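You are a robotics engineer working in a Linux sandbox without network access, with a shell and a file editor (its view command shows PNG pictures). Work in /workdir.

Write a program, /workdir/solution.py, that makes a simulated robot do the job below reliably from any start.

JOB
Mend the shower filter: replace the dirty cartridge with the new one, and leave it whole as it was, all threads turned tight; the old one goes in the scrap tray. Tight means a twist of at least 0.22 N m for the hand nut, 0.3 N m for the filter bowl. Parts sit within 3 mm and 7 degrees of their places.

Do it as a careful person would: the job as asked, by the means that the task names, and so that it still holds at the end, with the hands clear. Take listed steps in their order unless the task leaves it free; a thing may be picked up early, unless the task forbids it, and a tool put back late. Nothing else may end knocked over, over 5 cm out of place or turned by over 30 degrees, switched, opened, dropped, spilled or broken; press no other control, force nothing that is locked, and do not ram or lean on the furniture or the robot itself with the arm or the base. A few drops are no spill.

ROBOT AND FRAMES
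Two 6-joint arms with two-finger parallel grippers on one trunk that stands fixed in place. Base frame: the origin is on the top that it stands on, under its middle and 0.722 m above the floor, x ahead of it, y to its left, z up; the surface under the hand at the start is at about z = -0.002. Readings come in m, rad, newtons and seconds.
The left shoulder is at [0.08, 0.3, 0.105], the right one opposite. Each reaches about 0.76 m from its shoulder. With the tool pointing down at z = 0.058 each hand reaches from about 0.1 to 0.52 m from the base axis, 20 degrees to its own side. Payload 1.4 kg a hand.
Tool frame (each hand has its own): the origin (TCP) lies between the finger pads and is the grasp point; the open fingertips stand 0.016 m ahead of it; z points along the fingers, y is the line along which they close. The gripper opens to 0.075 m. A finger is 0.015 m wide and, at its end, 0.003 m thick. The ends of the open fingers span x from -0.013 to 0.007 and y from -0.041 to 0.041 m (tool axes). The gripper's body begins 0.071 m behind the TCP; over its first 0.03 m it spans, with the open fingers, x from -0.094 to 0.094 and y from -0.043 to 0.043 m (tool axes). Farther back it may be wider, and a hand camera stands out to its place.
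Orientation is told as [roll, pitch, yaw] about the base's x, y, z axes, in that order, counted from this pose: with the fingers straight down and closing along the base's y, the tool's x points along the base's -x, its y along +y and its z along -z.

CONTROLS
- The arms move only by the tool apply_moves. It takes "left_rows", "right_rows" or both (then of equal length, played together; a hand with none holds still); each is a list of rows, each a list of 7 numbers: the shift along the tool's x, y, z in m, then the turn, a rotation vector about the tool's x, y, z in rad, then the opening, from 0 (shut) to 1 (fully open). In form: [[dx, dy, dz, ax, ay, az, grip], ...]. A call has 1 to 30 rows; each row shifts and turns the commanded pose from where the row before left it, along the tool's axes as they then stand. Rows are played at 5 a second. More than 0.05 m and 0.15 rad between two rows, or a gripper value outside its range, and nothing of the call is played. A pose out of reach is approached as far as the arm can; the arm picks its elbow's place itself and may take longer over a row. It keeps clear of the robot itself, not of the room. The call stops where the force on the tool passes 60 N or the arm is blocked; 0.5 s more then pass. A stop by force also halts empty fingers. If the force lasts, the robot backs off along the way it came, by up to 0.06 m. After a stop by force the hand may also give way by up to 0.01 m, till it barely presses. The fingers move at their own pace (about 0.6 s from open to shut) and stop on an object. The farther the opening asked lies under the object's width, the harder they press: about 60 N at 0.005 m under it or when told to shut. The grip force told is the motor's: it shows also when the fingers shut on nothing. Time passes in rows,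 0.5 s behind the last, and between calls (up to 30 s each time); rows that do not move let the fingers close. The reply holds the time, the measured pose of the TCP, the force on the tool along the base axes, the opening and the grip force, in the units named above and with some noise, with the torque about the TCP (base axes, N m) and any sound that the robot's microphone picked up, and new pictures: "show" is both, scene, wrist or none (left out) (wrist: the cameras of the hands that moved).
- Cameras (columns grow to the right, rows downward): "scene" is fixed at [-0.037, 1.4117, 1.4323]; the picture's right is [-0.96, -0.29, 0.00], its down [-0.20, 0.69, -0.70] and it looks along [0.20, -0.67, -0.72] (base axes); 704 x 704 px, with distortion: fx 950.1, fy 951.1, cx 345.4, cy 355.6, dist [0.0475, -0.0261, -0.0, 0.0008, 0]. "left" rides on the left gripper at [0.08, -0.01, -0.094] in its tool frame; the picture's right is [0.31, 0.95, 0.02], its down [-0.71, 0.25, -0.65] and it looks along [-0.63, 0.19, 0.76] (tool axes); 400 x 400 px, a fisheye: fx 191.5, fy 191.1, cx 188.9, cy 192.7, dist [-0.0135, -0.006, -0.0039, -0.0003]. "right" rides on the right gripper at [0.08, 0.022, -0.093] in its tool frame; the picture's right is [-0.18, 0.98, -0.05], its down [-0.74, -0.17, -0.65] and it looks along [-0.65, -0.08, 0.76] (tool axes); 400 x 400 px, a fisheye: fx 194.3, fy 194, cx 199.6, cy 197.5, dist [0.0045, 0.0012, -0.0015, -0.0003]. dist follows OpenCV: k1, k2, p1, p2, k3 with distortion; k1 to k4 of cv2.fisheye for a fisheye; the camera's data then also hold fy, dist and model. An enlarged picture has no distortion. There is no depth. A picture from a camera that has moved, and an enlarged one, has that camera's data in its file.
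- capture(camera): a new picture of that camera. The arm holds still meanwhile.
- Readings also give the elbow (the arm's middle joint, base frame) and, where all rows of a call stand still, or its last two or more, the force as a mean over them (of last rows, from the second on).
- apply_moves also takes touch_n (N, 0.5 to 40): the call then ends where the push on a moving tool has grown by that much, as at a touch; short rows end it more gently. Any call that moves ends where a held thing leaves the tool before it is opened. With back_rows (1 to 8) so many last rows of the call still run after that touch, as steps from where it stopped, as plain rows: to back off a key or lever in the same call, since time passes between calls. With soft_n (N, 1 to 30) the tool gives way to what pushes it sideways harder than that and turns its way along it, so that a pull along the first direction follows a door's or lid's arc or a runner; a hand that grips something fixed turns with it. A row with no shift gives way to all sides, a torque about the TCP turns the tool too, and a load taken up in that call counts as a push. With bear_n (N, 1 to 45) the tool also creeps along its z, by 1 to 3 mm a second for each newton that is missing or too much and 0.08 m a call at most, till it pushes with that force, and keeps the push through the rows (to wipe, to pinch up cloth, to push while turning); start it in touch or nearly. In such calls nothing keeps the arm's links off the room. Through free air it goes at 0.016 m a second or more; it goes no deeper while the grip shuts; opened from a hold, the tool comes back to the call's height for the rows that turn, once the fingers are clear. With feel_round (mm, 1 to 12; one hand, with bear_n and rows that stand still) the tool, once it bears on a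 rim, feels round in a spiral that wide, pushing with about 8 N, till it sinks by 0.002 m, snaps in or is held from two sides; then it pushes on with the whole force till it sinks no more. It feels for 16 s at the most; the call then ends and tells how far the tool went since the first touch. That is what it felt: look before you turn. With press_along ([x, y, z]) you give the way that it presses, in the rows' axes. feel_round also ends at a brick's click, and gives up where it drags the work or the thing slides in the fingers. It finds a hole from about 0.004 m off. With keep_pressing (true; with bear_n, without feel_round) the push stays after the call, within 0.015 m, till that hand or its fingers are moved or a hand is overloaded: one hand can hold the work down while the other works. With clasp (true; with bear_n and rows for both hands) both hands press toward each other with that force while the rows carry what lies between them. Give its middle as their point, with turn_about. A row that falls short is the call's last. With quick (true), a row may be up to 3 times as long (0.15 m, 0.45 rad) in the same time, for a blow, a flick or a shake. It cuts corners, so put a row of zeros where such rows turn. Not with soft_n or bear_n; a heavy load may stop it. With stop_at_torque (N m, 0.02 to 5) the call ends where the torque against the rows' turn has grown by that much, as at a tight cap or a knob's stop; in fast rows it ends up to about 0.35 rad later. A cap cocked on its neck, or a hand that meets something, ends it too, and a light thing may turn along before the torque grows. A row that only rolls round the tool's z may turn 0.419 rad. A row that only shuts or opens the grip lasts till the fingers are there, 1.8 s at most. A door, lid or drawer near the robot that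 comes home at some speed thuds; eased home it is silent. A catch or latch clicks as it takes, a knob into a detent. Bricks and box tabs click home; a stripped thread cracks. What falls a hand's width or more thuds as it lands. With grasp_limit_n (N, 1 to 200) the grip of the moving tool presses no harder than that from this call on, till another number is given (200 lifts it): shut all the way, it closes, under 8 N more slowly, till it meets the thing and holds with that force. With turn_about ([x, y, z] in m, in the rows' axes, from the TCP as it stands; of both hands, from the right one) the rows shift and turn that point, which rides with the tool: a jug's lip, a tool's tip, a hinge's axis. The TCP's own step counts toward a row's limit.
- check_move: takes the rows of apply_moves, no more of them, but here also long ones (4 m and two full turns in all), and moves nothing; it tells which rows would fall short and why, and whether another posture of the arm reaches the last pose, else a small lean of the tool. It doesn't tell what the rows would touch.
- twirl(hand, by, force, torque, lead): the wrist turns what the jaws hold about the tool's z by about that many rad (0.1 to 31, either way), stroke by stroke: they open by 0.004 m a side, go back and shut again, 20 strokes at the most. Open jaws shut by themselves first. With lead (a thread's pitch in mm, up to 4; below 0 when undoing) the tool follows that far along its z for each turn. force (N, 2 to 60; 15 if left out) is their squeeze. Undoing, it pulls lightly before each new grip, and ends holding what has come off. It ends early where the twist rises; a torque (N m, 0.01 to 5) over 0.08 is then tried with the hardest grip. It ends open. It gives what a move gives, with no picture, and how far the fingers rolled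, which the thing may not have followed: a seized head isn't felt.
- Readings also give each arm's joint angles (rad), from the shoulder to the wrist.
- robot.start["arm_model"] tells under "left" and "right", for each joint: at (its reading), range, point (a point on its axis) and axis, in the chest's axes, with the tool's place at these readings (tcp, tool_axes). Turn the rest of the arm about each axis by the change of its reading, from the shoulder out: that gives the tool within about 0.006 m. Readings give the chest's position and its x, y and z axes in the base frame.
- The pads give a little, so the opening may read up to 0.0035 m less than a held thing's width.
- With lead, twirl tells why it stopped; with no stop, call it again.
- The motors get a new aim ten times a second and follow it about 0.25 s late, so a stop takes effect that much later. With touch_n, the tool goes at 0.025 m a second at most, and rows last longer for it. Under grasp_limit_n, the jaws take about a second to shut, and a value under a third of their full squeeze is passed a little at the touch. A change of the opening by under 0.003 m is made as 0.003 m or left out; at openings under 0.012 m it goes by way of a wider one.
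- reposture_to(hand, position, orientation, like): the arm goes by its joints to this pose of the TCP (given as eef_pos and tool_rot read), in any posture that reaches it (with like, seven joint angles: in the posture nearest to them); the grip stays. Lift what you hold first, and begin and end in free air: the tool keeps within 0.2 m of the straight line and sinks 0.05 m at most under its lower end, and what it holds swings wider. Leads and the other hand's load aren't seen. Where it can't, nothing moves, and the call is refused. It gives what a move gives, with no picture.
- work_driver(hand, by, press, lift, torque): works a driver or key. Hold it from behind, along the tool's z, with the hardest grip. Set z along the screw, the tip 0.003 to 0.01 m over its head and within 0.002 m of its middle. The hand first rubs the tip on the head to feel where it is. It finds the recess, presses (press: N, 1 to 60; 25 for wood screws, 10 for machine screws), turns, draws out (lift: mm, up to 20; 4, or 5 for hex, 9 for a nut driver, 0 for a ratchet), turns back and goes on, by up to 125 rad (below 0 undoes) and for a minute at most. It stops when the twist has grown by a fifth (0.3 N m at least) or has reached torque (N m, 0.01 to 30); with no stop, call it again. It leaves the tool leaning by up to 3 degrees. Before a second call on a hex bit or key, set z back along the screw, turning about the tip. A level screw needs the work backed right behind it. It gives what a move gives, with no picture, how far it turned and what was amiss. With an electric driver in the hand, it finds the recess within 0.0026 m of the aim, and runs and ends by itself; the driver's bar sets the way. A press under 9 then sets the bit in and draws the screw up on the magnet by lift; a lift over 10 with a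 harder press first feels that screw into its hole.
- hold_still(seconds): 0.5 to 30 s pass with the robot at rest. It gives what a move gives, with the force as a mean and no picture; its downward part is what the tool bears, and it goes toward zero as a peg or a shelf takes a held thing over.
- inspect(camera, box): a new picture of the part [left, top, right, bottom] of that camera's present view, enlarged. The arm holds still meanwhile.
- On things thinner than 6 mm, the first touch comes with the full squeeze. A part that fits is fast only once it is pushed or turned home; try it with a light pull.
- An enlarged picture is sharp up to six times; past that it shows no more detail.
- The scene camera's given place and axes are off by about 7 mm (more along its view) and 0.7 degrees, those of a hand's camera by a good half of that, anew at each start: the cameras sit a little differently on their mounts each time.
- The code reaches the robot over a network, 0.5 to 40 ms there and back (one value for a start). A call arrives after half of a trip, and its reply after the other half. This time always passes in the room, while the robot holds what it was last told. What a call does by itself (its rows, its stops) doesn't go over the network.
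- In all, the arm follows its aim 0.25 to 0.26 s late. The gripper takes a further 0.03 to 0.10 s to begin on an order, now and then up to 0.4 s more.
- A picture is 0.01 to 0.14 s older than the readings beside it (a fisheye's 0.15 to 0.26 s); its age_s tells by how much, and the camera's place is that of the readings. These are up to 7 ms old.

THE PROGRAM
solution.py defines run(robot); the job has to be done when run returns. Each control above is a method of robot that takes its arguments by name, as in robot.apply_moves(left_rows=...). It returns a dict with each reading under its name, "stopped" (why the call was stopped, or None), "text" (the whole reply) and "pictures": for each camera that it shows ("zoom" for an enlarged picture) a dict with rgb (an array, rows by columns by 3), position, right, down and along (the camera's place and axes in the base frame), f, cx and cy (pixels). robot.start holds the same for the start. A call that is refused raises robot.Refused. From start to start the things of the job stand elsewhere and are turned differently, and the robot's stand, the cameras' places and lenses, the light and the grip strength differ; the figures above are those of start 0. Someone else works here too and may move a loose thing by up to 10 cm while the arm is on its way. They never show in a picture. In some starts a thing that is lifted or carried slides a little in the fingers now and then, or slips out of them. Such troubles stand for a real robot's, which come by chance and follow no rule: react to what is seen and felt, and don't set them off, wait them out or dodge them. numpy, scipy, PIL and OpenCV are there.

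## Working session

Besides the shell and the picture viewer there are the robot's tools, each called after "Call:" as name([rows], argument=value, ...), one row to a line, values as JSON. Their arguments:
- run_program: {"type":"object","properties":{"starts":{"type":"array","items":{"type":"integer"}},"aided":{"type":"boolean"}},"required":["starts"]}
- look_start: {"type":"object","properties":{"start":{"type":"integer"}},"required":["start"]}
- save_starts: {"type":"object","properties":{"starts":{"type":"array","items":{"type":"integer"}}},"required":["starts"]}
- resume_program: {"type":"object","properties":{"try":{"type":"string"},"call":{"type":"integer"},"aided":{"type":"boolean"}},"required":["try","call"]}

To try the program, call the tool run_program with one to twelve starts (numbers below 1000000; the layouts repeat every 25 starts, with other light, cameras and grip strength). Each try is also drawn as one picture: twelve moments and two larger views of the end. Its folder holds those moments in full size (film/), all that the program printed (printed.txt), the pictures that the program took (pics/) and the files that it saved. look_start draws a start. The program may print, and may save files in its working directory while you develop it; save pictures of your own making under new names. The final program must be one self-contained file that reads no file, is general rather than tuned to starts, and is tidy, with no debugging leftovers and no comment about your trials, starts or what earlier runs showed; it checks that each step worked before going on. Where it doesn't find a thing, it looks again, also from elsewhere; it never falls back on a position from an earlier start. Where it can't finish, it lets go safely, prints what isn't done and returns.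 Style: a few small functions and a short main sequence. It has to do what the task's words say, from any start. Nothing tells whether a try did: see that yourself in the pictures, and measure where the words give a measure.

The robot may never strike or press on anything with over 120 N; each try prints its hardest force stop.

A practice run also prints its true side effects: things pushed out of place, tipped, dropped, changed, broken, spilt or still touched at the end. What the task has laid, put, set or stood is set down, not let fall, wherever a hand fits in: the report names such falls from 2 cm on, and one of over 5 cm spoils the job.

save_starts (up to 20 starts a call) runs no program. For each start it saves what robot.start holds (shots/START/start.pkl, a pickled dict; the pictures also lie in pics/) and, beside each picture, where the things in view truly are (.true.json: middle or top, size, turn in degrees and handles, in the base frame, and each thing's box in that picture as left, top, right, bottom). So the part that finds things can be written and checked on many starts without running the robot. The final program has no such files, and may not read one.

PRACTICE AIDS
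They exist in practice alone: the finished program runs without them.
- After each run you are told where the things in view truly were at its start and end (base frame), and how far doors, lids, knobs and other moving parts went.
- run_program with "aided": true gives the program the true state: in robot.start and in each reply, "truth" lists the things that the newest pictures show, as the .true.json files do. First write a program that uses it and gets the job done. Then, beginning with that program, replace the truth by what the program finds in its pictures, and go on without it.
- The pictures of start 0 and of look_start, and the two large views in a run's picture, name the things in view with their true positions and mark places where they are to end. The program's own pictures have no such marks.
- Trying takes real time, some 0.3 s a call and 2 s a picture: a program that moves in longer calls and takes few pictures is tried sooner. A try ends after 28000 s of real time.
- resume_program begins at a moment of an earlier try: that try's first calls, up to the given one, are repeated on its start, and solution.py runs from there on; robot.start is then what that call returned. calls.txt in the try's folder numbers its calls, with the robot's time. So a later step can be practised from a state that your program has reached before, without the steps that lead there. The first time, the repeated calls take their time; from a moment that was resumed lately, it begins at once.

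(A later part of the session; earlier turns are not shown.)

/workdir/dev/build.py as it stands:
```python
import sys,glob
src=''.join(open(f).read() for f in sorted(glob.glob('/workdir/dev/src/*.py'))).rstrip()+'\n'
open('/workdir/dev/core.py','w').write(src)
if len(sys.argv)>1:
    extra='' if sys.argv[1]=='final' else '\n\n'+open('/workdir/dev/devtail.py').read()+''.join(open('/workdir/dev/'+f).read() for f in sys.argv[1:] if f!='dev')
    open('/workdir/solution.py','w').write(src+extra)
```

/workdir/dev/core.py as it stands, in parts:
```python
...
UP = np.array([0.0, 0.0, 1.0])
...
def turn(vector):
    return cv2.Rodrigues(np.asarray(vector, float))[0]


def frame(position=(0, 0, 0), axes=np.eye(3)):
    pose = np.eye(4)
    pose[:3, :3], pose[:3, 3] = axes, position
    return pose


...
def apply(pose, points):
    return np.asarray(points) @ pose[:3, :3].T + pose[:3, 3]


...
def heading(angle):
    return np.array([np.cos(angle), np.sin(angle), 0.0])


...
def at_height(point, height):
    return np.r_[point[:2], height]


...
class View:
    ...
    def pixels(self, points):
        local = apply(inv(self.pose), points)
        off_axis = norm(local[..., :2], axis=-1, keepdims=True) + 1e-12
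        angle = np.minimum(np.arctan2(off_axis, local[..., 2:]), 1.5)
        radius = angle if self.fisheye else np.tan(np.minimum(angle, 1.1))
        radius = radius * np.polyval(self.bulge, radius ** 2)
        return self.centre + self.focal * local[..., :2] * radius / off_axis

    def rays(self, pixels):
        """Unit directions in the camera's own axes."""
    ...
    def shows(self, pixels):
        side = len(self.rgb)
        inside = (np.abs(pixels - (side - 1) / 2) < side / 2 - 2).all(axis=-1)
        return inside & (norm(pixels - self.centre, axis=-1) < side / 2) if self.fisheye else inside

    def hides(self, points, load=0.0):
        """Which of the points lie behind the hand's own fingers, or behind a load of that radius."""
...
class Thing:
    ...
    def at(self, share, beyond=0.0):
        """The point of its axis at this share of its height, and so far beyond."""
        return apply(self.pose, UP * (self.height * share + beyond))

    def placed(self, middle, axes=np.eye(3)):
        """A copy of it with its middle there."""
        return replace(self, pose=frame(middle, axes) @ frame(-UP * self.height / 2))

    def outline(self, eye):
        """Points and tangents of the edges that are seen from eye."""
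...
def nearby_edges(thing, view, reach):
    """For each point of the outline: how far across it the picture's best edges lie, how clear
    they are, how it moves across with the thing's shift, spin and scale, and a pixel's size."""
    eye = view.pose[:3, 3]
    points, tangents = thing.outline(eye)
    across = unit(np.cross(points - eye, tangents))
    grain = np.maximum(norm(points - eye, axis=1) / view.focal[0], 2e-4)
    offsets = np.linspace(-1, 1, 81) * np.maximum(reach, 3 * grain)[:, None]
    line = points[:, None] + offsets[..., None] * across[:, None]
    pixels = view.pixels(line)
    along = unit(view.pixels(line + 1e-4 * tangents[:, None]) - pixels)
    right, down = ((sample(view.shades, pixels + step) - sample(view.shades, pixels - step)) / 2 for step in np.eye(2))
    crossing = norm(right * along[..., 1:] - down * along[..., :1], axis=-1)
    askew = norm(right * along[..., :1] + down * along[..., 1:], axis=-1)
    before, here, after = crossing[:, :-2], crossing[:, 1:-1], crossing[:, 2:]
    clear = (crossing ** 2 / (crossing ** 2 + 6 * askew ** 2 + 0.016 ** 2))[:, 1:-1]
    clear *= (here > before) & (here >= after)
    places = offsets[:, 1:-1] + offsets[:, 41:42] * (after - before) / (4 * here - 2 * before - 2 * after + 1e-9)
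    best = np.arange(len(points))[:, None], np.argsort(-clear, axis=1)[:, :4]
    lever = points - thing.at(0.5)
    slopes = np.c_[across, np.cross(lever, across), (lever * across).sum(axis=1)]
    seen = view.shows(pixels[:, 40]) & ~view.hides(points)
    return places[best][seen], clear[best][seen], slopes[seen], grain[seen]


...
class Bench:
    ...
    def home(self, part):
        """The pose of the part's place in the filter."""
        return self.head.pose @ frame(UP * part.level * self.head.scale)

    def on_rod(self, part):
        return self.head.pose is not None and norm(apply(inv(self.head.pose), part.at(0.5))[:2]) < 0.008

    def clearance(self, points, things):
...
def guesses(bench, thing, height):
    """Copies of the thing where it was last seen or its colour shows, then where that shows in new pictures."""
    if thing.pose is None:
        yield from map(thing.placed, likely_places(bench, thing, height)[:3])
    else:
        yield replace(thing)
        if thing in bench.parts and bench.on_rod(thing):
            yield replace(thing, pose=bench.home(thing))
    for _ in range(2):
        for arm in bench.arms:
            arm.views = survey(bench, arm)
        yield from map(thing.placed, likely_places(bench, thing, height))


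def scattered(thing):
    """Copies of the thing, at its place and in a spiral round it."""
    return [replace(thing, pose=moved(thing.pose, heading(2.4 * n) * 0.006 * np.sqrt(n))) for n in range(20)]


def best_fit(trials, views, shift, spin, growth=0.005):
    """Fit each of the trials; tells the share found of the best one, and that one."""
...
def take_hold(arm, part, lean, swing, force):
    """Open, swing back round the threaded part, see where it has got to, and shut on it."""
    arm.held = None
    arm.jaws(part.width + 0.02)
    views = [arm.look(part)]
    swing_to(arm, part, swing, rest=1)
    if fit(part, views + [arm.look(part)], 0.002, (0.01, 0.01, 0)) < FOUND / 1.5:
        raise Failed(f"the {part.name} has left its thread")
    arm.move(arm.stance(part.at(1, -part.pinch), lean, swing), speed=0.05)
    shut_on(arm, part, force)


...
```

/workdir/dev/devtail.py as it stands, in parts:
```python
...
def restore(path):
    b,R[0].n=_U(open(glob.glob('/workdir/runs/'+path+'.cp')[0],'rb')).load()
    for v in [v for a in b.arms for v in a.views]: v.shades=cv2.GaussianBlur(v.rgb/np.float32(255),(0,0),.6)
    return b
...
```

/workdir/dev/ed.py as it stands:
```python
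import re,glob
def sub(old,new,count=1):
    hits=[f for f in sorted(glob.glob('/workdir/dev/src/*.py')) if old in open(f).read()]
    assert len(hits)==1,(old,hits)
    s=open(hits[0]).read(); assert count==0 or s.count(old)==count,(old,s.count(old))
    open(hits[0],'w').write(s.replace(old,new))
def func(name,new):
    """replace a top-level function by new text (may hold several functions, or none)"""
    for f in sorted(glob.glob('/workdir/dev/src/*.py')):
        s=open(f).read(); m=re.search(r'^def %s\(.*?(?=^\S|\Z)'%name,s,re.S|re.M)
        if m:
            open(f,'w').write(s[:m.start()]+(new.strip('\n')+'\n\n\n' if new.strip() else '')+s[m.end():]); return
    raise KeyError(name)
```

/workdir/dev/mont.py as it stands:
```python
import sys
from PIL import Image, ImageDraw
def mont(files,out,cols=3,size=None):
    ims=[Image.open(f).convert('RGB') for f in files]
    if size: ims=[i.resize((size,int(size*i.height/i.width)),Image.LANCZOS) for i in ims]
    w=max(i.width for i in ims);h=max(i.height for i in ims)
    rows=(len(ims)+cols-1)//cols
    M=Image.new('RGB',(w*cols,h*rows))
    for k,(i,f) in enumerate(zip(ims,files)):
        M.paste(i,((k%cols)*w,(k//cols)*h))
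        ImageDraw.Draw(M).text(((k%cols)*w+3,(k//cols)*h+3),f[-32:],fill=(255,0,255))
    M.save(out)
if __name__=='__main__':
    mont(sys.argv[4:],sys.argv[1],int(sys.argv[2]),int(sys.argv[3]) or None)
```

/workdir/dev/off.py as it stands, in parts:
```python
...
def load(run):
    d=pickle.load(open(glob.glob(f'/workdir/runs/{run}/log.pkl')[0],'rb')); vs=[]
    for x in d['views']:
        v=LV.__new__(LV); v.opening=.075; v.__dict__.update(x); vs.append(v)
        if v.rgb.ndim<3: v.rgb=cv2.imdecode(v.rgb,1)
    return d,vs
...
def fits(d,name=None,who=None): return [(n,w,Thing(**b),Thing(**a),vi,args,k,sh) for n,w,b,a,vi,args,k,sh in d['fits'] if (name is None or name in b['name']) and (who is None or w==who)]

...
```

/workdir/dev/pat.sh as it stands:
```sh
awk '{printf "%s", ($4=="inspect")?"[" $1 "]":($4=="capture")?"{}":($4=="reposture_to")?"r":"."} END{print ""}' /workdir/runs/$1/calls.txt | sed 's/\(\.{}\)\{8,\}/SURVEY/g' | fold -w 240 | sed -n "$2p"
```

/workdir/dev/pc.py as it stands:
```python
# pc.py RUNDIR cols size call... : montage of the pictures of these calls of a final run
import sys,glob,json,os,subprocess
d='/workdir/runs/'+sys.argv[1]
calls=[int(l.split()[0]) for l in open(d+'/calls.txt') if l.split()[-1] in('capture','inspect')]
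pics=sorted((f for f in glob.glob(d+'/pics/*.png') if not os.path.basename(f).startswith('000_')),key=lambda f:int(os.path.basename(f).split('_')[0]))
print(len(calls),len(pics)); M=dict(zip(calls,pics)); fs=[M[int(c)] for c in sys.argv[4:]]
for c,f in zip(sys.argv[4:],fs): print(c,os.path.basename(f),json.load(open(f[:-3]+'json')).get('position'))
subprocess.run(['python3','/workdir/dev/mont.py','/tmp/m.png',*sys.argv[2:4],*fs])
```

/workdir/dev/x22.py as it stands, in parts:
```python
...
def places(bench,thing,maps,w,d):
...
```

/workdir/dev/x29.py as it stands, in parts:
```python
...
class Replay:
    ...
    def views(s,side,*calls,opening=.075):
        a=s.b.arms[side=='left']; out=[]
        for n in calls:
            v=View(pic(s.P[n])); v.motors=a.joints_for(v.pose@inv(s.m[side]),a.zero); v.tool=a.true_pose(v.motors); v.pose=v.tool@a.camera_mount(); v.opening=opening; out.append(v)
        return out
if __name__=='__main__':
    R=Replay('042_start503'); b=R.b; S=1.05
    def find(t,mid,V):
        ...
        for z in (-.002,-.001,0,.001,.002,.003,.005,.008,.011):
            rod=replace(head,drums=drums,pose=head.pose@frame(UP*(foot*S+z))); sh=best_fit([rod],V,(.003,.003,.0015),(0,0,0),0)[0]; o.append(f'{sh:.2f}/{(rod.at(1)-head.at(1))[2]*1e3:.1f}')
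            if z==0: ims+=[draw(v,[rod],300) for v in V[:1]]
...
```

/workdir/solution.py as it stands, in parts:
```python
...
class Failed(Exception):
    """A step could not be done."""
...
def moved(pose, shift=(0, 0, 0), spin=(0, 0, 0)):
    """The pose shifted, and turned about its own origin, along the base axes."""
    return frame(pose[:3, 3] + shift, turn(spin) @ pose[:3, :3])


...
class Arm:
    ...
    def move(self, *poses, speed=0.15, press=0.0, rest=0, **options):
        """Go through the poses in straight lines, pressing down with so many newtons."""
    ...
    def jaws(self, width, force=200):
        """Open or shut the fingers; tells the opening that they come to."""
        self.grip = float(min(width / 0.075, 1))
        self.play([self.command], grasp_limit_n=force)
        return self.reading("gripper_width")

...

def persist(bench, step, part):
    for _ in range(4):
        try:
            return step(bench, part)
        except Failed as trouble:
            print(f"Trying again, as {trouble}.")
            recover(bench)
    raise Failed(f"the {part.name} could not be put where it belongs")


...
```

Call:
run_program(starts=[527,528,529,532,534,535,536,539,540,542,543,545])

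```text
start 527: the program ran to its end; ended at 1952 s after 1303 calls; force stops 0; side effects: none; picture: runs/046_start527/film.png
truly, at the start (base frame, m): new cartridge middle [0.317, -0.176, 0.017], turned -17.0 degrees; spacer disc middle [0.261, 0.341, 0.085], turned -81.0 degrees; carbon block middle [0.262, 0.341, 0.105], turned -81.0 degrees; filter bowl middle [0.262, 0.341, 0.104], turned 174.0 degrees; dirty cartridge middle [0.261, 0.341, 0.062], turned -81.0 degrees; scrap tray top [0.333, 0.206, 0.014], turned -178.0 degrees; filter head middle [0.262, 0.341, 0.07], turned -82.0 degrees; service board middle [0.273, 0.262, 0.007], turned -82.0 degrees; scrap tray middle [0.333, 0.206, 0.021], turned -178.0 degrees; cedar block middle [0.51, 0.38, 0.009], turned 71.0 degrees; blue dish middle [0.608, -0.23, 0.007], turned 93.0 degrees; teal t-shirt middle [0.536, 0.203, 0.03], its own corners (two of the hem, then the upper outer ends) [[0.612, 0.223, 0.0], [0.555, 0.198, 0.0], [0.501, 0.29, -0.001], [0.61, 0.142, -0.001]], the middle of its top edge [0.453, 0.227, 0.004], 20% lying open; folded yellow t-shirt middle [0.599, -0.051, 0.035], turned 99.0 degrees; folded red t-shirt middle [0.587, -0.045, 0.014], turned 97.0 degrees; linen tray middle [0.592, -0.049, 0.005], turned 98.0 degrees; filter leaflet middle [0.467, 0.655, 0.131], turned -82.0 degrees
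truly, at the end (base frame, m): new cartridge middle [0.262, 0.34, 0.062], turned 125.0 degrees; spacer disc middle [0.262, 0.341, 0.085], turned -86.0 degrees; carbon block middle [0.262, 0.34, 0.105], turned -56.0 degrees; filter bowl middle [0.262, 0.34, 0.103], turned -51.0 degrees; dirty cartridge middle [0.332, 0.205, 0.033], turned -124.0 degrees; scrap tray top [0.333, 0.206, 0.014], turned -178.0 degrees; filter head middle [0.262, 0.34, 0.07], turned -84.0 degrees; filter leaflet middle [0.467, 0.655, 0.131], turned -82.0 degrees; service board middle [0.273, 0.262, 0.007], turned -82.0 degrees; scrap tray middle [0.333, 0.206, 0.021], turned -178.0 degrees; cedar block middle [0.51, 0.38, 0.009], turned 71.0 degrees
Trying again, as the spacer disc sticks on the rod.
The filter is mended and the dirty cartridge is in the scrap tray.

start 528: the program ran to its end; ended at 1740 s after 1114 calls; force stops 0; side effects: none; picture: runs/046_start528/film.png
truly, at the start (base frame, m): new cartridge middle [0.341, -0.523, 0.021], turned -95.0 degrees; spacer disc middle [0.277, -0.136, 0.078], turned -81.0 degrees; carbon block middle [0.277, -0.136, 0.099], turned -81.0 degrees; hand nut middle [0.277, -0.136, 0.12], turned -81.0 degrees; filter bowl middle [0.277, -0.136, 0.096], turned -81.0 degrees; dirty cartridge middle [0.277, -0.136, 0.055], turned -81.0 degrees; scrap tray top [0.354, -0.35, 0.006], turned -64.0 degrees; scrap tray middle [0.354, -0.35, 0.013], turned -64.0 degrees; service board middle [0.29, -0.214, 0.0], turned -81.0 degrees; teal t-shirt middle [0.554, -0.268, 0.023], its own corners (two of the hem, then the upper outer ends) [[0.629, -0.246, -0.008], [0.573, -0.273, -0.008], [0.517, -0.182, -0.008],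 [0.629, -0.327, -0.008]], the middle of its top edge [0.47, -0.245, -0.003], 20% lying open; filter leaflet middle [0.483, 0.182, 0.123], turned -82.0 degrees; filter head middle [0.277, -0.136, 0.063], turned -81.0 degrees; cedar block middle [0.575, -0.072, 0.001], turned 142.0 degrees; folded red t-shirt middle [0.607, -0.511, 0.014], turned 99.0 degrees; folded yellow t-shirt middle [0.633, -0.516, 0.041], turned 101.0 degrees; linen tray middle [0.615, -0.519, -0.003], turned 99.0 degrees
truly, at the end (base frame, m): new cartridge middle [0.277, -0.137, 0.055], turned -21.0 degrees; spacer disc middle [0.277, -0.136, 0.078], turned -166.0 degrees; carbon block middle [0.277, -0.136, 0.099], turned 22.0 degrees; hand nut middle [0.277, -0.136, 0.12], turned -15.0 degrees; filter bowl middle [0.277, -0.136, 0.096], turned -47.0 degrees; dirty cartridge middle [0.351, -0.349, 0.025], turned -128.0 degrees; scrap tray top [0.353, -0.35, 0.006], turned -64.0 degrees; scrap tray middle [0.353, -0.35, 0.013], turned -64.0 degrees; service board middle [0.289, -0.214, 0.0], turned -81.0 degrees
The filter is mended and the dirty cartridge is in the scrap tray.

start 529: the program ran to its end; ended at 1918 s after 1240 calls; force stops 0; side effects: none; picture: runs/046_start529/film.png
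truly, at the start (base frame, m): new cartridge middle [0.181, -0.208, 0.017], turned 119.0 degrees; spacer disc middle [0.338, 0.243, 0.075], turned -101.0 degrees; carbon block middle [0.339, 0.243, 0.094], turned -101.0 degrees; filter bowl middle [0.338, 0.244, 0.092], turned -101.0 degrees; dirty cartridge middle [0.338, 0.243, 0.053], turned -101.0 degrees; scrap tray top [0.375, 0.106, 0.007], turned -99.0 degrees; filter head middle [0.338, 0.244, 0.061], turned -101.0 degrees; folded yellow t-shirt middle [0.526, -0.233, 0.029], turned 80.0 degrees; blue dish middle [0.459, -0.412, 0.002], turned 78.0 degrees; folded red t-shirt middle [0.517, -0.224, 0.007], turned 77.0 degrees; linen tray middle [0.52, -0.228, -0.001], turned 79.0 degrees; service board middle [0.322, 0.17, 0.001], turned -101.0 degrees; scrap tray middle [0.375, 0.106, 0.014], turned -99.0 degrees; cedar block middle [0.588, 0.202, 0.003], turned 113.0 degrees; filter leaflet middle [0.622, 0.483, 0.125], turned -101.0 degrees; teal t-shirt middle [0.55, 0.028, 0.025], its own corners (two of the hem, then the upper outer ends) [[0.628, 0.022, -0.006], [0.566, 0.017, -0.006], [0.545, 0.122, -0.006], [0.6, -0.054, -0.006]], the middle of its top edge [0.479, 0.078, -0.001], 20% lying open
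truly, at the end (base frame, m): new cartridge middle [0.337, 0.244, 0.053], turned 130.0 degrees; spacer disc middle [0.336, 0.244, 0.075], turned -129.0 degrees; carbon block middle [0.337, 0.244, 0.094], turned -61.0 degrees; filter bowl middle [0.337, 0.243, 0.092], turned -19.0 degrees; dirty cartridge middle [0.377, 0.106, 0.025], turned -73.0 degrees; scrap tray top [0.375, 0.106, 0.007], turned -99.0 degrees; blue dish middle [0.459, -0.412, 0.002], turned 78.0 degrees; filter head middle [0.337, 0.243, 0.061], turned -102.0 degrees
The filter is mended and the dirty cartridge is in the scrap tray.

start 532: the program ran to its end; ended at 2586 s after 1087 calls; force stops 0; side effects: none; picture: runs/046_start532/film.png
truly, at the start (base frame, m): new cartridge middle [0.208, -0.228, 0.024], turned -79.0 degrees; spacer disc middle [0.333, 0.208, 0.078], turned -104.0 degrees; carbon block middle [0.333, 0.208, 0.097], turned -104.0 degrees; filter bowl middle [0.333, 0.208, 0.096], turned 167.0 degrees; dirty cartridge middle [0.333, 0.208, 0.056], turned -104.0 degrees; scrap tray top [0.33, 0.073, 0.01], turned 75.0 degrees; folded yellow t-shirt middle [0.505, -0.276, 0.036], turned 78.0 degrees; filter head middle [0.333, 0.208, 0.063], turned -104.0 degrees; folded red t-shirt middle [0.495, -0.266, 0.013], turned 75.0 degrees; linen tray middle [0.498, -0.271, 0.0], turned 76.0 degrees; blue dish middle [0.407, -0.427, 0.004], turned 77.0 degrees; service board middle [0.316, 0.135, 0.003], turned -104.0 degrees; scrap tray middle [0.33, 0.073, 0.017], turned 75.0 degrees; cedar block middle [0.562, 0.135, 0.005], turned 131.0 degrees; filter leaflet middle [0.625, 0.433, 0.127], turned -105.0 degrees; teal t-shirt middle [0.538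, -0.016, 0.027], its own corners (two of the hem, then the upper outer ends) [[0.616, -0.025, -0.004], [0.554, -0.028, -0.004], [0.537, 0.078, -0.004], [0.585, -0.099, -0.004]], the middle of its top edge [0.47, 0.037, 0.001], 20% lying open
truly, at the end (base frame, m): new cartridge middle [0.208, -0.228, 0.024], turned -79.0 degrees; spacer disc middle [0.333, 0.209, 0.078], turned -103.0 degrees; carbon block middle [0.333, 0.21, 0.097], turned -102.0 degrees; filter bowl middle [0.333, 0.21, 0.101], turned -14.0 degrees; dirty cartridge middle [0.332, 0.209, 0.056], turned -103.0 degrees; scrap tray top [0.33, 0.073, 0.01], turned 75.0 degrees; blue dish middle [0.407, -0.427, 0.004], turned 77.0 degrees; filter head middle [0.333, 0.21, 0.063], turned -103.0 degrees
Trying again, as the left arm was stopped in row 4 (left hand): the held thing left the tool.
Trying again, as the filter bowl is not to be seen.
Trying again, as the filter bowl is not to be seen.
Trying again, as the filter bowl is not to be seen.
The job is not finished: the filter bowl could not be put where it belongs. Still to do: put aside the filter bowl, put aside the hand nut, put aside the carbon block, put aside the spacer disc, scrap the dirty cartridge, install the new cartridge, install the spacer disc, install the carbon block, install the hand nut, install the filter bowl, put back the filter.

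start 534: the program ran to its end; ended at 1992 s after 1286 calls; force stops 0; side effects: none; picture: runs/046_start534/film.png
truly, at the start (base frame, m): new cartridge middle [0.228, -0.202, 0.024], turned -72.0 degrees; spacer disc middle [0.339, 0.23, 0.084], turned -89.0 degrees; carbon block middle [0.336, 0.23, 0.104], turned -89.0 degrees; filter bowl middle [0.337, 0.23, 0.102], turned 77.0 degrees; dirty cartridge middle [0.344, 0.231, 0.063], turned -90.0 degrees; scrap tray top [0.369, 0.064, 0.01], turned -4.0 degrees; filter head middle [0.343, 0.231, 0.07], turned -77.0 degrees; blue dish middle [0.437, -0.388, 0.004], turned 88.0 degrees; folded yellow t-shirt middle [0.539, -0.231, 0.031], turned 83.0 degrees; cedar block middle [0.515, 0.235, 0.006], turned 102.0 degrees; folded red t-shirt middle [0.529, -0.222, 0.01], turned 81.0 degrees; linen tray middle [0.532, -0.227, 0.001], turned 82.0 degrees; service board middle [0.31, 0.148, 0.004], turned -98.0 degrees; scrap tray middle [0.369, 0.064, 0.017], turned -4.0 degrees; filter leaflet middle [0.613, 0.482, 0.128], turned -96.0 degrees; teal t-shirt middle [0.548, 0.03, 0.027], its own corners (two of the hem, then the upper outer ends) [[0.626, 0.029, -0.003], [0.564, 0.02, -0.004], [0.537, 0.124, -0.004], [0.602, -0.048, -0.004]], the middle of its top edge [0.474, 0.077, 0.001], 20% lying open
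truly, at the end (base frame, m): new cartridge middle [0.32, 0.223, 0.056], turned -91.0 degrees; spacer disc middle [0.32, 0.224, 0.079], turned -128.0 degrees; carbon block middle [0.32, 0.224, 0.098], turned -65.0 degrees; filter bowl middle [0.32, 0.224, 0.096], turned -130.0 degrees; dirty cartridge middle [0.372, 0.064, 0.028], turned -131.0 degrees; scrap tray top [0.369, 0.064, 0.01], turned -4.0 degrees; blue dish middle [0.437, -0.388, 0.004], turned 88.0 degrees; filter head middle [0.32, 0.224, 0.064], turned -99.0 degrees
The filter is mended and the dirty cartridge is in the scrap tray.

start 535: the program ran to its end; ended at 1755 s after 1181 calls; force stops 0; side effects: none; picture: runs/046_start535/film.png
truly, at the start (base frame, m): new cartridge middle [0.385, -0.506, 0.026], turned -147.0 degrees; spacer disc middle [0.282, -0.11, 0.08], turned -76.0 degrees; carbon block middle [0.282, -0.11, 0.1], turned -76.0 degrees; hand nut middle [0.282, -0.11, 0.122], turned -107.0 degrees; filter bowl middle [0.282, -0.11, 0.098], turned -76.0 degrees; dirty cartridge middle [0.282, -0.11, 0.058], turned -76.0 degrees; scrap tray top [0.363, -0.35, 0.012], turned 79.0 degrees; scrap tray middle [0.363, -0.35, 0.02], turned 79.0 degrees; filter leaflet middle [0.458, 0.229, 0.129], turned -74.0 degrees; service board middle [0.3, -0.184, 0.006], turned -76.0 degrees; teal t-shirt middle [0.568, -0.215, 0.029], its own corners (two of the hem, then the upper outer ends) [[0.641, -0.187, -0.002], [0.587, -0.218, -0.002], [0.524, -0.132, -0.002], [0.648, -0.267, -0.002]], the middle of its top edge [0.482, -0.199, 0.003], 20% lying open; filter head middle [0.282, -0.11, 0.066], turned -76.0 degrees; cedar block middle [0.475, -0.068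, 0.008], turned 96.0 degrees; folded yellow t-shirt middle [0.634, -0.474, 0.048], turned 116.0 degrees; folded red t-shirt middle [0.649, -0.462, 0.023], turned 109.0 degrees; linen tray middle [0.65, -0.459, 0.003], turned 104.0 degrees
truly, at the end (base frame, m): new cartridge middle [0.283, -0.11, 0.058], turned -76.0 degrees; spacer disc middle [0.282, -0.11, 0.08], turned -99.0 degrees; carbon block middle [0.282, -0.11, 0.1], turned -109.0 degrees; hand nut middle [0.282, -0.11, 0.12], turned -68.0 degrees; filter bowl middle [0.282, -0.11, 0.098], turned 22.0 degrees; dirty cartridge middle [0.363, -0.35, 0.03], turned -123.0 degrees; scrap tray top [0.363, -0.35, 0.012], turned 79.0 degrees; scrap tray middle [0.363, -0.35, 0.02], turned 79.0 degrees; service board middle [0.3, -0.184, 0.006], turned -76.0 degrees; filter leaflet middle [0.458, 0.229, 0.129], turned -74.0 degrees
The filter is mended and the dirty cartridge is in the scrap tray.

start 536: the program ran to its end; ended at 1919 s after 1290 calls; force stops 0; side effects: none; picture: runs/046_start536/film.png
truly, at the start (base frame, m): new cartridge middle [0.228, -0.238, 0.021], turned 179.0 degrees; spacer disc middle [0.271, 0.126, 0.076], turned -83.0 degrees; carbon block middle [0.271, 0.126, 0.095], turned -83.0 degrees; filter bowl middle [0.271, 0.126, 0.093], turned -32.0 degrees; dirty cartridge middle [0.271, 0.126, 0.054], turned -83.0 degrees; scrap tray top [0.369, -0.171, 0.008], turned -169.0 degrees; filter leaflet middle [0.475, 0.444, 0.125], turned -83.0 degrees; scrap tray middle [0.369, -0.171, 0.015], turned -169.0 degrees; cedar block middle [0.53, 0.167, 0.003], turned 97.0 degrees; folded yellow t-shirt middle [0.606, -0.25, 0.031], turned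 104.0 degrees; folded red t-shirt middle [0.593, -0.263, 0.01], turned 97.0 degrees; filter head middle [0.271, 0.126, 0.061], turned -83.0 degrees; linen tray middle [0.597, -0.263, -0.002], turned 97.0 degrees; blue dish middle [0.538, -0.462, 0.002], turned 97.0 degrees; service board middle [0.281, 0.051, 0.001], turned -83.0 degrees; teal t-shirt middle [0.543, -0.011, 0.024], its own corners (two of the hem, then the upper outer ends) [[0.619, 0.008, -0.006], [0.561, -0.016, -0.006], [0.508, 0.076, -0.007], [0.616, -0.072, -0.007]], the middle of its top edge [0.46, 0.014, -0.002], 20% lying open
truly, at the end (base frame, m): new cartridge middle [0.27, 0.127, 0.054], turned -97.0 degrees; spacer disc middle [0.271, 0.126, 0.076], turned -119.0 degrees; carbon block middle [0.271, 0.126, 0.095], turned -172.0 degrees; filter bowl middle [0.271, 0.126, 0.093], turned 20.0 degrees; dirty cartridge middle [0.367, -0.171, 0.026], turned -134.0 degrees; scrap tray top [0.369, -0.17, 0.008], turned -169.0 degrees; filter leaflet middle [0.475, 0.444, 0.125], turned -83.0 degrees; blue dish middle [0.538, -0.462, 0.002], turned 97.0 degrees
The filter is mended and the dirty cartridge is in the scrap tray.

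start 539: the program ran to its end; ended at 1934 s after 1230 calls; force stops 0; side effects: none; picture: runs/046_start539/film.png
truly, at the start (base frame, m): new cartridge middle [0.23, -0.218, 0.017], turned -169.0 degrees; spacer disc middle [0.295, 0.264, 0.08], turned -92.0 degrees; carbon block middle [0.295, 0.264, 0.099], turned -92.0 degrees; filter bowl middle [0.295, 0.264, 0.097], turned -36.0 degrees; dirty cartridge middle [0.295, 0.265, 0.058], turned -92.0 degrees; scrap tray top [0.286, 0.057, 0.013], turned -115.0 degrees; filter head middle [0.295, 0.264, 0.065], turned -93.0 degrees; blue dish middle [0.5, -0.366, 0.006], turned 87.0 degrees; service board middle [0.291, 0.189, 0.006], turned -93.0 degrees; cedar block middle [0.553, 0.239, 0.008], turned 46.0 degrees; folded yellow t-shirt middle [0.56, -0.191, 0.033], turned 87.0 degrees; folded red t-shirt middle [0.55, -0.183, 0.012], turned 84.0 degrees; linen tray middle [0.553, -0.187, 0.003], turned 85.0 degrees; scrap tray middle [0.286, 0.057, 0.02], turned -115.0 degrees; teal t-shirt middle [0.553, 0.07, 0.029], its own corners (two of the hem, then the upper outer ends) [[0.631, 0.074, -0.001], [0.57, 0.061, -0.001], [0.537, 0.163, -0.002], [0.612, -0.005, -0.002]], the middle of its top edge [0.477, 0.112, 0.003], 20% lying open; filter leaflet middle [0.58, 0.53, 0.13], turned -95.0 degrees
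truly, at the end (base frame, m): new cartridge middle [0.294, 0.264, 0.058], turned 129.0 degrees; spacer disc middle [0.294, 0.264, 0.08], turned -89.0 degrees; carbon block middle [0.295, 0.264, 0.099], turned -40.0 degrees; filter bowl middle [0.295, 0.264, 0.097], turned -130.0 degrees; dirty cartridge middle [0.279, 0.059, 0.03], turned -131.0 degrees; scrap tray top [0.286, 0.057, 0.013], turned -115.0 degrees; filter head middle [0.295, 0.264, 0.065], turned -94.0 degrees; filter leaflet middle [0.58, 0.53, 0.13], turned -95.0 degrees; blue dish middle [0.5, -0.366, 0.006], turned 87.0 degrees; service board middle [0.291, 0.189, 0.006], turned -93.0 degrees
The filter is mended and the dirty cartridge is in the scrap tray.

start 540: the program ran to its end; ended at 2090 s after 1384 calls; force stops 0; side effects: none; picture: runs/046_start540/film.png
truly, at the start (base frame, m): 
truly, at the end (base frame, m): new cartridge middle [0.303, 0.066, 0.057], turned 144.0 degrees; spacer disc middle [0.303, 0.066, 0.079], turned -142.0 degrees; carbon block middle [0.303, 0.066, 0.098], turned -93.0 degrees; hand nut middle [0.303, 0.066, 0.118], turned -70.0 degrees; filter bowl middle [0.303, 0.066, 0.096], turned -42.0 degrees; dirty cartridge middle [0.327, -0.251, 0.03], turned -78.0 degrees; scrap tray top [0.331, -0.252, 0.012], turned 39.0 degrees; scrap tray middle [0.331, -0.252, 0.019], turned 39.0 degrees; blue dish middle [0.521, -0.54, 0.005], turned 89.0 degrees; filter leaflet middle [0.549, 0.354, 0.129], turned -91.0 degrees
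The filter is mended and the dirty cartridge is in the scrap tray.

start 542: the program ran to its end; ended at 2038 s after 1343 calls; force stops 0; side effects: none; picture: runs/046_start542/film.png
truly, at the start (base frame, m): new cartridge middle [0.321, -0.188, 0.028], turned 39.0 degrees; spacer disc middle [0.277, 0.145, 0.082], turned -76.0 degrees; carbon block middle [0.277, 0.145, 0.101], turned -76.0 degrees; filter bowl middle [0.277, 0.145, 0.099], turned -76.0 degrees; dirty cartridge middle [0.277, 0.145, 0.06], turned -76.0 degrees; scrap tray top [0.392, -0.105, 0.014], turned -72.0 degrees; cedar block middle [0.47, 0.195, 0.01], turned 96.0 degrees; filter head middle [0.277, 0.145, 0.067], turned -76.0 degrees; service board middle [0.296, 0.071, 0.007], turned -76.0 degrees; scrap tray middle [0.392, -0.105, 0.02], turned -72.0 degrees; filter leaflet middle [0.445, 0.486, 0.131], turned -73.0 degrees; teal t-shirt middle [0.564, 0.042, 0.031], its own corners (two of the hem, then the upper outer ends) [[0.637, 0.07, 0.0], [0.583, 0.039, 0.0], [0.519, 0.124, 0.0], [0.644, -0.01, 0.0]], the middle of its top edge [0.478, 0.057, 0.005], 20% lying open; folded yellow t-shirt middle [0.655, -0.204, 0.038], turned 105.0 degrees; folded red t-shirt middle [0.642, -0.199, 0.016], turned 103.0 degrees; linen tray middle [0.647, -0.202, 0.004], turned 104.0 degrees; blue dish middle [0.678, -0.387, 0.007], turned 94.0 degrees
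truly, at the end (base frame, m): new cartridge middle [0.277, 0.145, 0.06], turned 90.0 degrees; spacer disc middle [0.277, 0.145, 0.082], turned -88.0 degrees; carbon block middle [0.277, 0.144, 0.101], turned -163.0 degrees; filter bowl middle [0.277, 0.145, 0.099], turned -43.0 degrees; dirty cartridge middle [0.39, -0.105, 0.032], turned -119.0 degrees; scrap tray top [0.392, -0.105, 0.014], turned -72.0 degrees; filter leaflet middle [0.445, 0.486, 0.131], turned -73.0 degrees; filter head middle [0.277, 0.145, 0.067], turned -77.0 degrees
The filter is mended and the dirty cartridge is in the scrap tray.

start 543: the program ran to its end; ended at 2404 s after 1488 calls; force stops 0; side effects: none; picture: runs/046_start543/film.png
truly, at the start (base frame, m): 
truly, at the end (base frame, m): new cartridge middle [0.339, -0.127, 0.054], turned 98.0 degrees; spacer disc middle [0.338, -0.127, 0.076], turned -84.0 degrees; carbon block middle [0.338, -0.127, 0.096], turned -117.0 degrees; hand nut middle [0.338, -0.127, 0.117], turned -160.0 degrees; filter bowl middle [0.338, -0.127, 0.094], turned 11.0 degrees; dirty cartridge middle [0.39, -0.395, 0.026], turned -130.0 degrees; scrap tray top [0.392, -0.395, 0.008], turned 19.0 degrees; scrap tray middle [0.392, -0.395, 0.014], turned 19.0 degrees; service board middle [0.349, -0.202, 0.001], turned -82.0 degrees
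Trying again, as the new cartridge has been moved.
Trying again, as the new cartridge has been moved.
Trying again, as the new cartridge has been moved.
Trying again, as the spacer disc has been moved.
The filter is mended and the dirty cartridge is in the scrap tray.

start 545: the program ran to its end; ended at 1980 s after 1291 calls; force stops 0; side effects: none; picture: runs/046_start545/film.png
truly, at the start (base frame, m): new cartridge middle [0.164, -0.152, 0.027], turned -75.0 degrees; spacer disc middle [0.27, 0.212, 0.084], turned -91.0 degrees; carbon block middle [0.27, 0.212, 0.105], turned -91.0 degrees; filter bowl middle [0.27, 0.211, 0.103], turned 57.0 degrees; dirty cartridge middle [0.269, 0.212, 0.061], turned -91.0 degrees; scrap tray top [0.272, 0.073, 0.012], turned 0.0 degrees; filter head middle [0.27, 0.211, 0.069], turned -91.0 degrees; cedar block middle [0.486, 0.189, 0.007], turned 43.0 degrees; folded yellow t-shirt middle [0.543, -0.227, 0.032], turned 90.0 degrees; service board middle [0.269, 0.132, 0.006], turned -91.0 degrees; folded red t-shirt middle [0.532, -0.219, 0.011], turned 88.0 degrees; blue dish middle [0.499, -0.407, 0.005], turned 81.0 degrees; linen tray middle [0.536, -0.224, 0.002], turned 89.0 degrees; scrap tray middle [0.272, 0.073, 0.02], turned 0.0 degrees; teal t-shirt middle [0.519, 0.034, 0.029], its own corners (two of the hem, then the upper outer ends) [[0.597, 0.042, -0.002], [0.537, 0.026, -0.002], [0.498, 0.125, -0.003], [0.583, -0.037, -0.002]], the middle of its top edge [0.441, 0.071, 0.003], 20% lying open; filter leaflet middle [0.512, 0.498, 0.129], turned -90.0 degrees
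truly, at the end (base frame, m): new cartridge middle [0.27, 0.212, 0.061], turned -139.0 degrees; spacer disc middle [0.27, 0.212, 0.084], turned -49.0 degrees; carbon block middle [0.269, 0.212, 0.105], turned -82.0 degrees; hand nut middle [0.27, 0.212, 0.126], turned -62.0 degrees; filter bowl middle [0.27, 0.212, 0.102], turned -55.0 degrees; dirty cartridge middle [0.268, 0.075, 0.031], turned -48.0 degrees; scrap tray top [0.272, 0.073, 0.012], turned 0.0 degrees; filter leaflet middle [0.512, 0.498, 0.129], turned -90.0 degrees; filter head middle [0.27, 0.212, 0.069], turned -92.0 degrees; blue dish middle [0.499, -0.407, 0.005], turned 81.0 degrees
The filter is mended and the dirty cartridge is in the scrap tray.
```

```bash
cd /workdir; dev/pat.sh 046_start532 1,2 | cut -c1-250; dev/pat.sh 046_start543 4,6
```

```text
{}{}..rSURVEY...rSURVEY.r{}.r{}.r{}.r[93].r[96].r[99]{}.r{}.r{}.r{}...r[114].r[117].r[120]..r{}.r{}.r{}.r[133].r[136].r[139].r[142].r[145].r[148].r[151].r[154].r[157].[159].[161]........[170].[172].......[180].[182].......[190].[192].....[1
98].[200].........[210].[212]........[221].[223].......[231].....r[238].r[241].r[244]..rSURVEY...rSURVEY..r[327].r[330].r[333].r[336].r[339].r[342]...r[347].r[350].r[353]..r[357].r[360].r[363].r[366].r[369].r[372].r[375].r[378].r[381].rSURV
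.......[482].r[485].r[488].......................[512].r[515].r[518].r[521].r[524]......[531].r[534].r[537]....................[558].r[561].r[564].r[567].r[570].....[576].r[579].r[582]....................[603].r[606].r[609].r[612].r[615]...
...[622].r{}.r{}.r{}.r[634].r[637]......................[660].r{}.r{}.r{}..r[673].r[676].r[679]....r[685].r[688].r[691].r[694].r[697].r[700].r[703].r[706].r[709].r[712].r[715].r[718].r[721].r[724].r[727].r[730].r[733].r[736].r[739].r[742].r
[745].r[748].r[751].r[754]..rSURVEY...rSURVEY...r[838].r[841].r[844].r[847]...[851].r[854].r[857].......................[881].r[884].r[887].r[890].r[893].r[896].r[899].r[902]....[907].r[910].r[913]........[922]..............r[938].r[941].r[
```

Call:
save_starts(starts=[532,543])

```text
shots/532: start.pkl, pics/000_scene.true.json, pics/000_right.true.json, pics/000_left.true.json
shots/543: start.pkl, 
```

```bash
cd /workdir; python3 dev/pc.py 046_start532 6 170 151 223 231 238 241 244 >/dev/null; cp /tmp/m.png /tmp/m0.png; python3 dev/pc.py 046_start543 6 170 685 688 691 694 697 703 706 712 718 730 745 754 | tail -12 | cut -d' ' -f1,3- | tr '\n' ' '; python3 -c "
import cv2,numpy as np
cv2.imwrite('/tmp/m.png',np.vstack([cv2.imread('/tmp/m0.png'),cv2.imread('/tmp/m.png')]))"; sed -n "223,240p" runs/046_start532/calls.txt | awk 'NR>1{printf "%s:%.1f%s ", $1,$2-p,($4=="apply_moves")?"":substr($4,1,1)} {p=$2} END{print ""}'
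```

```text
685 [0.3286, -0.0005, 0.1823] 688 [0.3991, 0.1289, 0.183] 691 [0.3358, 0.0833, 0.1814] 694 [0.3714, 0.054, 0.1853] 697 [0.3758, 0.0378, 0.2075] 703 [0.369, 0.1187, 0.202] 706 [0.3629, 0.0598, 0.1983] 712 [0.3521, 0.1409, 0.2017] 718 [0.3899, 0.0903, 0.2327] 730 [0.4014, 0.2034, 0.2023] 745 [0.3756, 0.1841, 0.2323] 754 [0.3362, 0.1862, 0.1799] 224:0.8 225:0.9 226:6.2 227:0.7 228:1.0 229:3.5 230:3.3 231:0.1i 232:1.9 233:0.9 234:1.2 235:1.1 236:3.2 237:0.7r 238:0.0i 239:5.0 240:0.8r 
```

View /tmp/m.png

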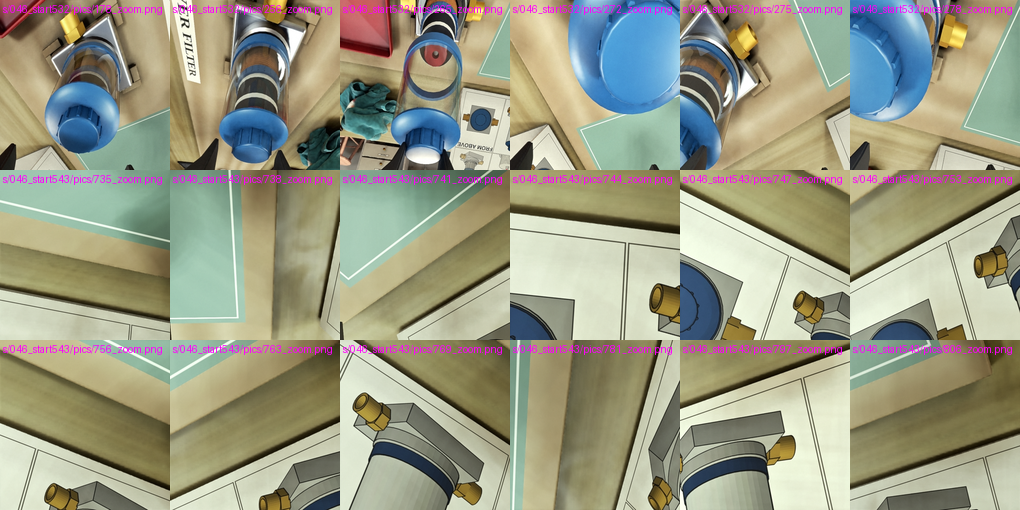

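```bash
cd /workdir/dev; ./pat.sh 046_start543 1,1 | cut -c1-200; cat > x35.py <<'EOF'
from x29 import *
R=Replay('046_start543'); b=R.b
def centre(V):
    A=0;B=0
    for v in V:
        d=v.pose[:3,:3]@v.rays(np.ones(2)*len(v.rgb)/2); M=np.eye(3)-np.outer(d,d); A=A+M; B=B+M@v.pose[:3,3]
    return np.linalg.solve(A,B)
tilts=[0*UP]+[heading(.57*n)*np.pi/2 for n in range(11)]+[heading(1.05*n)*.4 for n in range(6)]
def inview(t,V): return [round(v.shows(v.pixels(t.outline(v.pose[:3,3])[0])).mean(),2).item() for v in V]
if __name__=='__main__':
  for side,c in(('left',673),('right',685),('left',697),('left',718),('left',739)):
    V=R.views(side,c,c+3,c+6); g=b.new.placed(centre(V)); sh,t=best_fit([replace(g)],V,.004,(.04,.04,0)); print(c,g.at(.5),round(sh,2),end=' | ')
    for _ in range(3):
        sh,t=best_fit(scattered(t)+[g.placed(t.at(.5),turn(x)) for x in tilts],V,.008,(.2,.2,.2)); print(round(sh,2),round(norm(t.at(.5)-g.at(.5))*1e3),inview(t,V),end=' | ')
    print()
EOF
python3 x35.py
```

```text
{}{}..rSURVEY...rSURVEY....r{}.r{}.r{}.r[96].r[99].r[102]{}.r{}.r{}.r{}.r[115].r[118].r[121]..r[125].r[128].r[131]...r[136].r[139].r[142].r{}.r{}.r{}.r[154].r[157].r[160].r[163].r[166].r[169].r[172].r
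True
673 [ 0.4047 -0.0039  0.0178] 0.18 | 0.2 26 [0.93, 0.79, 1.0] | 0.34 30 [1.0, 0.84, 0.94] | 0.39 43 [0.85, 0.63, 0.8] | 
685 [0.4261 0.0611 0.0327] 0.12 | 0.32 5 [0.89, 1.0, 0.49] | 0.32 16 [1.0, 1.0, 0.28] | 0.41 38 [0.89, 0.68, 0.0] | 
697 [ 0.4675  0.0775 -0.001 ] 0.1 | 0.31 7 [1.0, 1.0, 1.0] | 0.36 27 [0.75, 0.94, 0.8] | 0.41 38 [0.5, 0.68, 0.4] | 
718 [ 0.4698  0.1439 -0.0175] 0.15 | 0.36 5 [1.0, 1.0, 1.0] | 0.41 32 [0.6, 0.88, 0.48] | 0.52 41 [0.41, 0.45, 0.3] | 
739 [ 0.4752  0.1631 -0.0172] 0.15 | 0.27 8 [1.0, 1.0, 1.0] | 0.44 40 [0.5, 0.76, 0.3] | 0.54 46 [0.47, 0.7, 0.25] | 
```

```bash
cd /workdir/dev; cp -r src src_v5; cat > x36.py <<'EOF'
from off import *
import collections
S=collections.defaultdict(list)
for run in ('037_start184','037_start259','029_start142','029_start127','024_start125'):
    d,vs=load(run)
    for n,w,bf,t,vi,args,k,sh in fits(d):
        V=[vs[i] for i in vi]
        if sh>(.5 if w=='best_fit' and t.name!='cradle' else .35) and not V[0].fisheye: S[t.name,w].append(np.mean(np.concatenate([v.shows(v.pixels(p:=t.outline(v.pose[:3,3])[0]))[~v.hides(p)] for v in V])))
    del d,vs
print(*[f'{k[0]}/{k[1]} {min(v):.2f} {np.median(v):.2f};' for k,v in sorted(S.items()) if min(v)<.99])
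EOF
python3 x36.py
```

```text
new cartridge/best_fit 0.92 1.00;
```

```bash
cd /workdir/dev; cat > p24.py <<'EOF'
from ed import *
sub('''    seen = view.shows(pixels[:, 40]) & ~view.hides(points)
    return places[best][seen], clear[best][seen], slopes[seen], grain[seen]
''','''    shown = view.shows(pixels[:, 40])
    due = (shown | (not view.fisheye)) & ~view.hides(points)  # an enlargement has to show all of the thing
    return places[best][due], (clear[best] * shown[:, None])[due], slopes[due], grain[due]
''')
sub('''    """Copies of the thing where it was last seen or its colour shows, then where that shows in new pictures."""''',
    '''    """Copies of the thing where it should be or may have fallen, then where its colour shows in new pictures."""''')
sub('''        if thing in bench.parts and bench.on_rod(thing):
''','''        if thing in bench.parts and bench.head.pose is not None:
''')
sub('''            arm.held = None
            part.pose = bench.home(part) if bench.on_rod(part) else frame(at_height(part.at(0), bench.top))
''','''            arm.held = None
            part.pose = bench.home(part) if bench.on_rod(part, 0.07) else frame(at_height(part.at(0), bench.top))
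''')
sub('''    def on_rod(self, part):
        return self.head.pose is not None and norm(apply(inv(self.head.pose), part.at(0.5))[:2]) < 0.008
''','''    def on_rod(self, part, within=0.008):
        return self.head.pose is not None and norm(apply(inv(self.head.pose), part.at(0.5))[:2]) < within
''')
EOF
python3 p24.py; python3 build.py; cat > x37.py <<'EOF'
from x29 import *
from x35 import centre,tilts
run=sys.argv[1]; R=Replay(run); b=R.b; out=[]
for c in map(int,sys.argv[2:]):
    side='left' if run!='042_start503' and c!=685 else 'right'
    V=R.views(side,c,c+3,c+6); o=[]
    for p in (b.new,b.nut,b.spacer):
        g=p.placed(centre(V)); sh,t=best_fit([replace(g)],V,.004,(.04,.04,0))
        for _ in range(3): sh,t=best_fit(scattered(t)+[g.placed(t.at(.5),turn(x)) for x in tilts],V,.008,(.2,.2,.2))
        o.append(f'{sh:.2f}'[1:])
    print(c,*o,end='; ',flush=True)
EOF
(timeout 570 python3 x37.py 046_start543 673 685 697 718 739 748 > /tmp/a.txt & timeout 570 python3 x37.py 046_start532 327 336 347 357 366 375 > /tmp/b.txt; wait); cat /tmp/a.txt; echo; cat /tmp/b.txt
```

```text
673 .21 .39 .39; 685 .26 .31 .30; 697 .35 .42 .38; 718 .37 .47 .45; 739 .35 .48 .39; 748 .38 .38 .45; 
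True
327 .29 .30 .43; 336 .27 .31 .28; 347 .27 .28 .20; Traceback (most recent call last):
  File "/workdir/dev/x37.py", line 8, in <module>
    g=p.placed(centre(V)); sh,t=best_fit([replace(g)],V,.004,(.04,.04,0))
                                ~~~~~~~~^^^^^^^^^^^^^^^^^^^^^^^^^^^^^^^^^
  File "/workdir/dev/core.py", line 742, in best_fit
    fit(trial, views, shift, spin, growth)
    ~~~^^^^^^^^^^^^^^^^^^^^^^^^^^^^^^^^^^^
  File "/workdir/dev/core.py", line 453, in fit
    found = [nearby_edges(thing, view, reach) for view in views]
             ~~~~~~~~~~~~^^^^^^^^^^^^^^^^^^^^
  File "/workdir/dev/core.py", line 430, in nearby_edges
    right, down = ((sample(view.shades, pixels + step) - sample(view.shades, pixels - step)) / 2 for step in np.eye(2))
    ^^^^^^^^^^^
  File "/workdir/dev/core.py", line 430, in <genexpr>
    right, down = ((sample(view.shades, pixels + step) - sample(view.shades, pixels - step)) / 2 for step in np.eye(2))
                    ~~~~~~^^^^^^^^^^^^^^^^^^^^^^^^^^^^
  File "/workdir/dev/core.py", line 416, in sample
    return cv2.remap(image, pixels.astype(np.float32), None, cv2.INTER_LINEAR, borderMode=cv2.BORDER_REPLICATE)
           ~~~~~~~~~^^^^^^^^^^^^^^^^^^^^^^^^^^^^^^^^^^^^^^^^^^^^^^^^^^^^^^^^^^^^^^^^^^^^^^^^^^^^^^^^^^^^^^^^^^^
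cv2.error: OpenCV(4.12.0) /io/opencv/modules/imgproc/src/imgwarp.cpp:1703: error: (-215:Assertion failed) !_map1.empty() in function 'remap'
```

```bash
cd /workdir/dev; cat > x38.py <<'EOF'
import re,glob,collections,numpy as np
S=collections.defaultdict(list)
for f in sorted(glob.glob('/workdir/runs/02[1249]_*/out.txt')+glob.glob('/workdir/runs/03[25678]_*/out.txt')+glob.glob('/workdir/runs/04*/out.txt')):
    last={}
    for l in open(f):
        m=re.match(r'(\d+) +fit best\d+ ([a-z ]+) (\d\.\d\d) at \[ *(\S+) +(\S+) +([-\d.]+)',l)
        if m and m[2] not in('filter','mat','cradle','rod') and float(m[6])<(85 if 'bowl' in m[2] else 45): last[m[1],m[2]]=float(m[3])
    for (n,name),sh in last.items():
        if .33<sh<.61: S[name].append((sh,f.split('/')[3].replace('start','')+':'+n))
for k,v in S.items(): print(k,*[f'{a:.2f}'[1:]+('@'+b if a<.57 and 'bowl' not in k or a<.5 else '') for a,b in sorted(v)])
EOF
python3 x38.py
```

```text
filter bowl .52 .52 .52 .53 .53 .54 .54 .54 .54 .54 .54 .55 .56 .56 .56 .57 .57 .58 .58
new cartridge .37@024_134:157 .53@029_127:612 .57 .59 .59 .59 .60 .60
spacer disc .40@022_110:1141
carbon block .35@022_112:628
dirty cartridge .58
hand nut .34@022_119:548 .36@022_119:838 .37@022_119:577 .37@022_119:722 .39@022_119:867 .56@029_127:848 .59 .59 .59 .59
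```

```bash
cd /workdir/dev; cat > p25.py <<'EOF'
from ed import *
sub('''def persist(bench, step, part):
    for _ in range(4):''','''def persist(bench, step, part):
    for _ in range(6):''')
EOF
python3 p25.py; cat > e17.py <<'EOF'
_carry=carry; DROPS=[.004]
def carry(bench,arm,goal,above):
    if DROPS:
        o=DROPS.pop(); arm.move(moved(arm.aim,(0,o,0))); part=arm.held; arm.held=None; arm.jaws(.06); arm.move(moved(arm.aim,(0,.035,0))); arm.jaws(0); arm.held=part; arm.move(arm.aim); raise Failed('emulated slip')
    _carry(bench,arm,goal,above)
@dev
def run(robot):
    b=restore('029_start127/put_aside_filter')
    persist(b,put_aside,b.bowl)
EOF
python3 build.py e17.py
```

```text
(no output)
```

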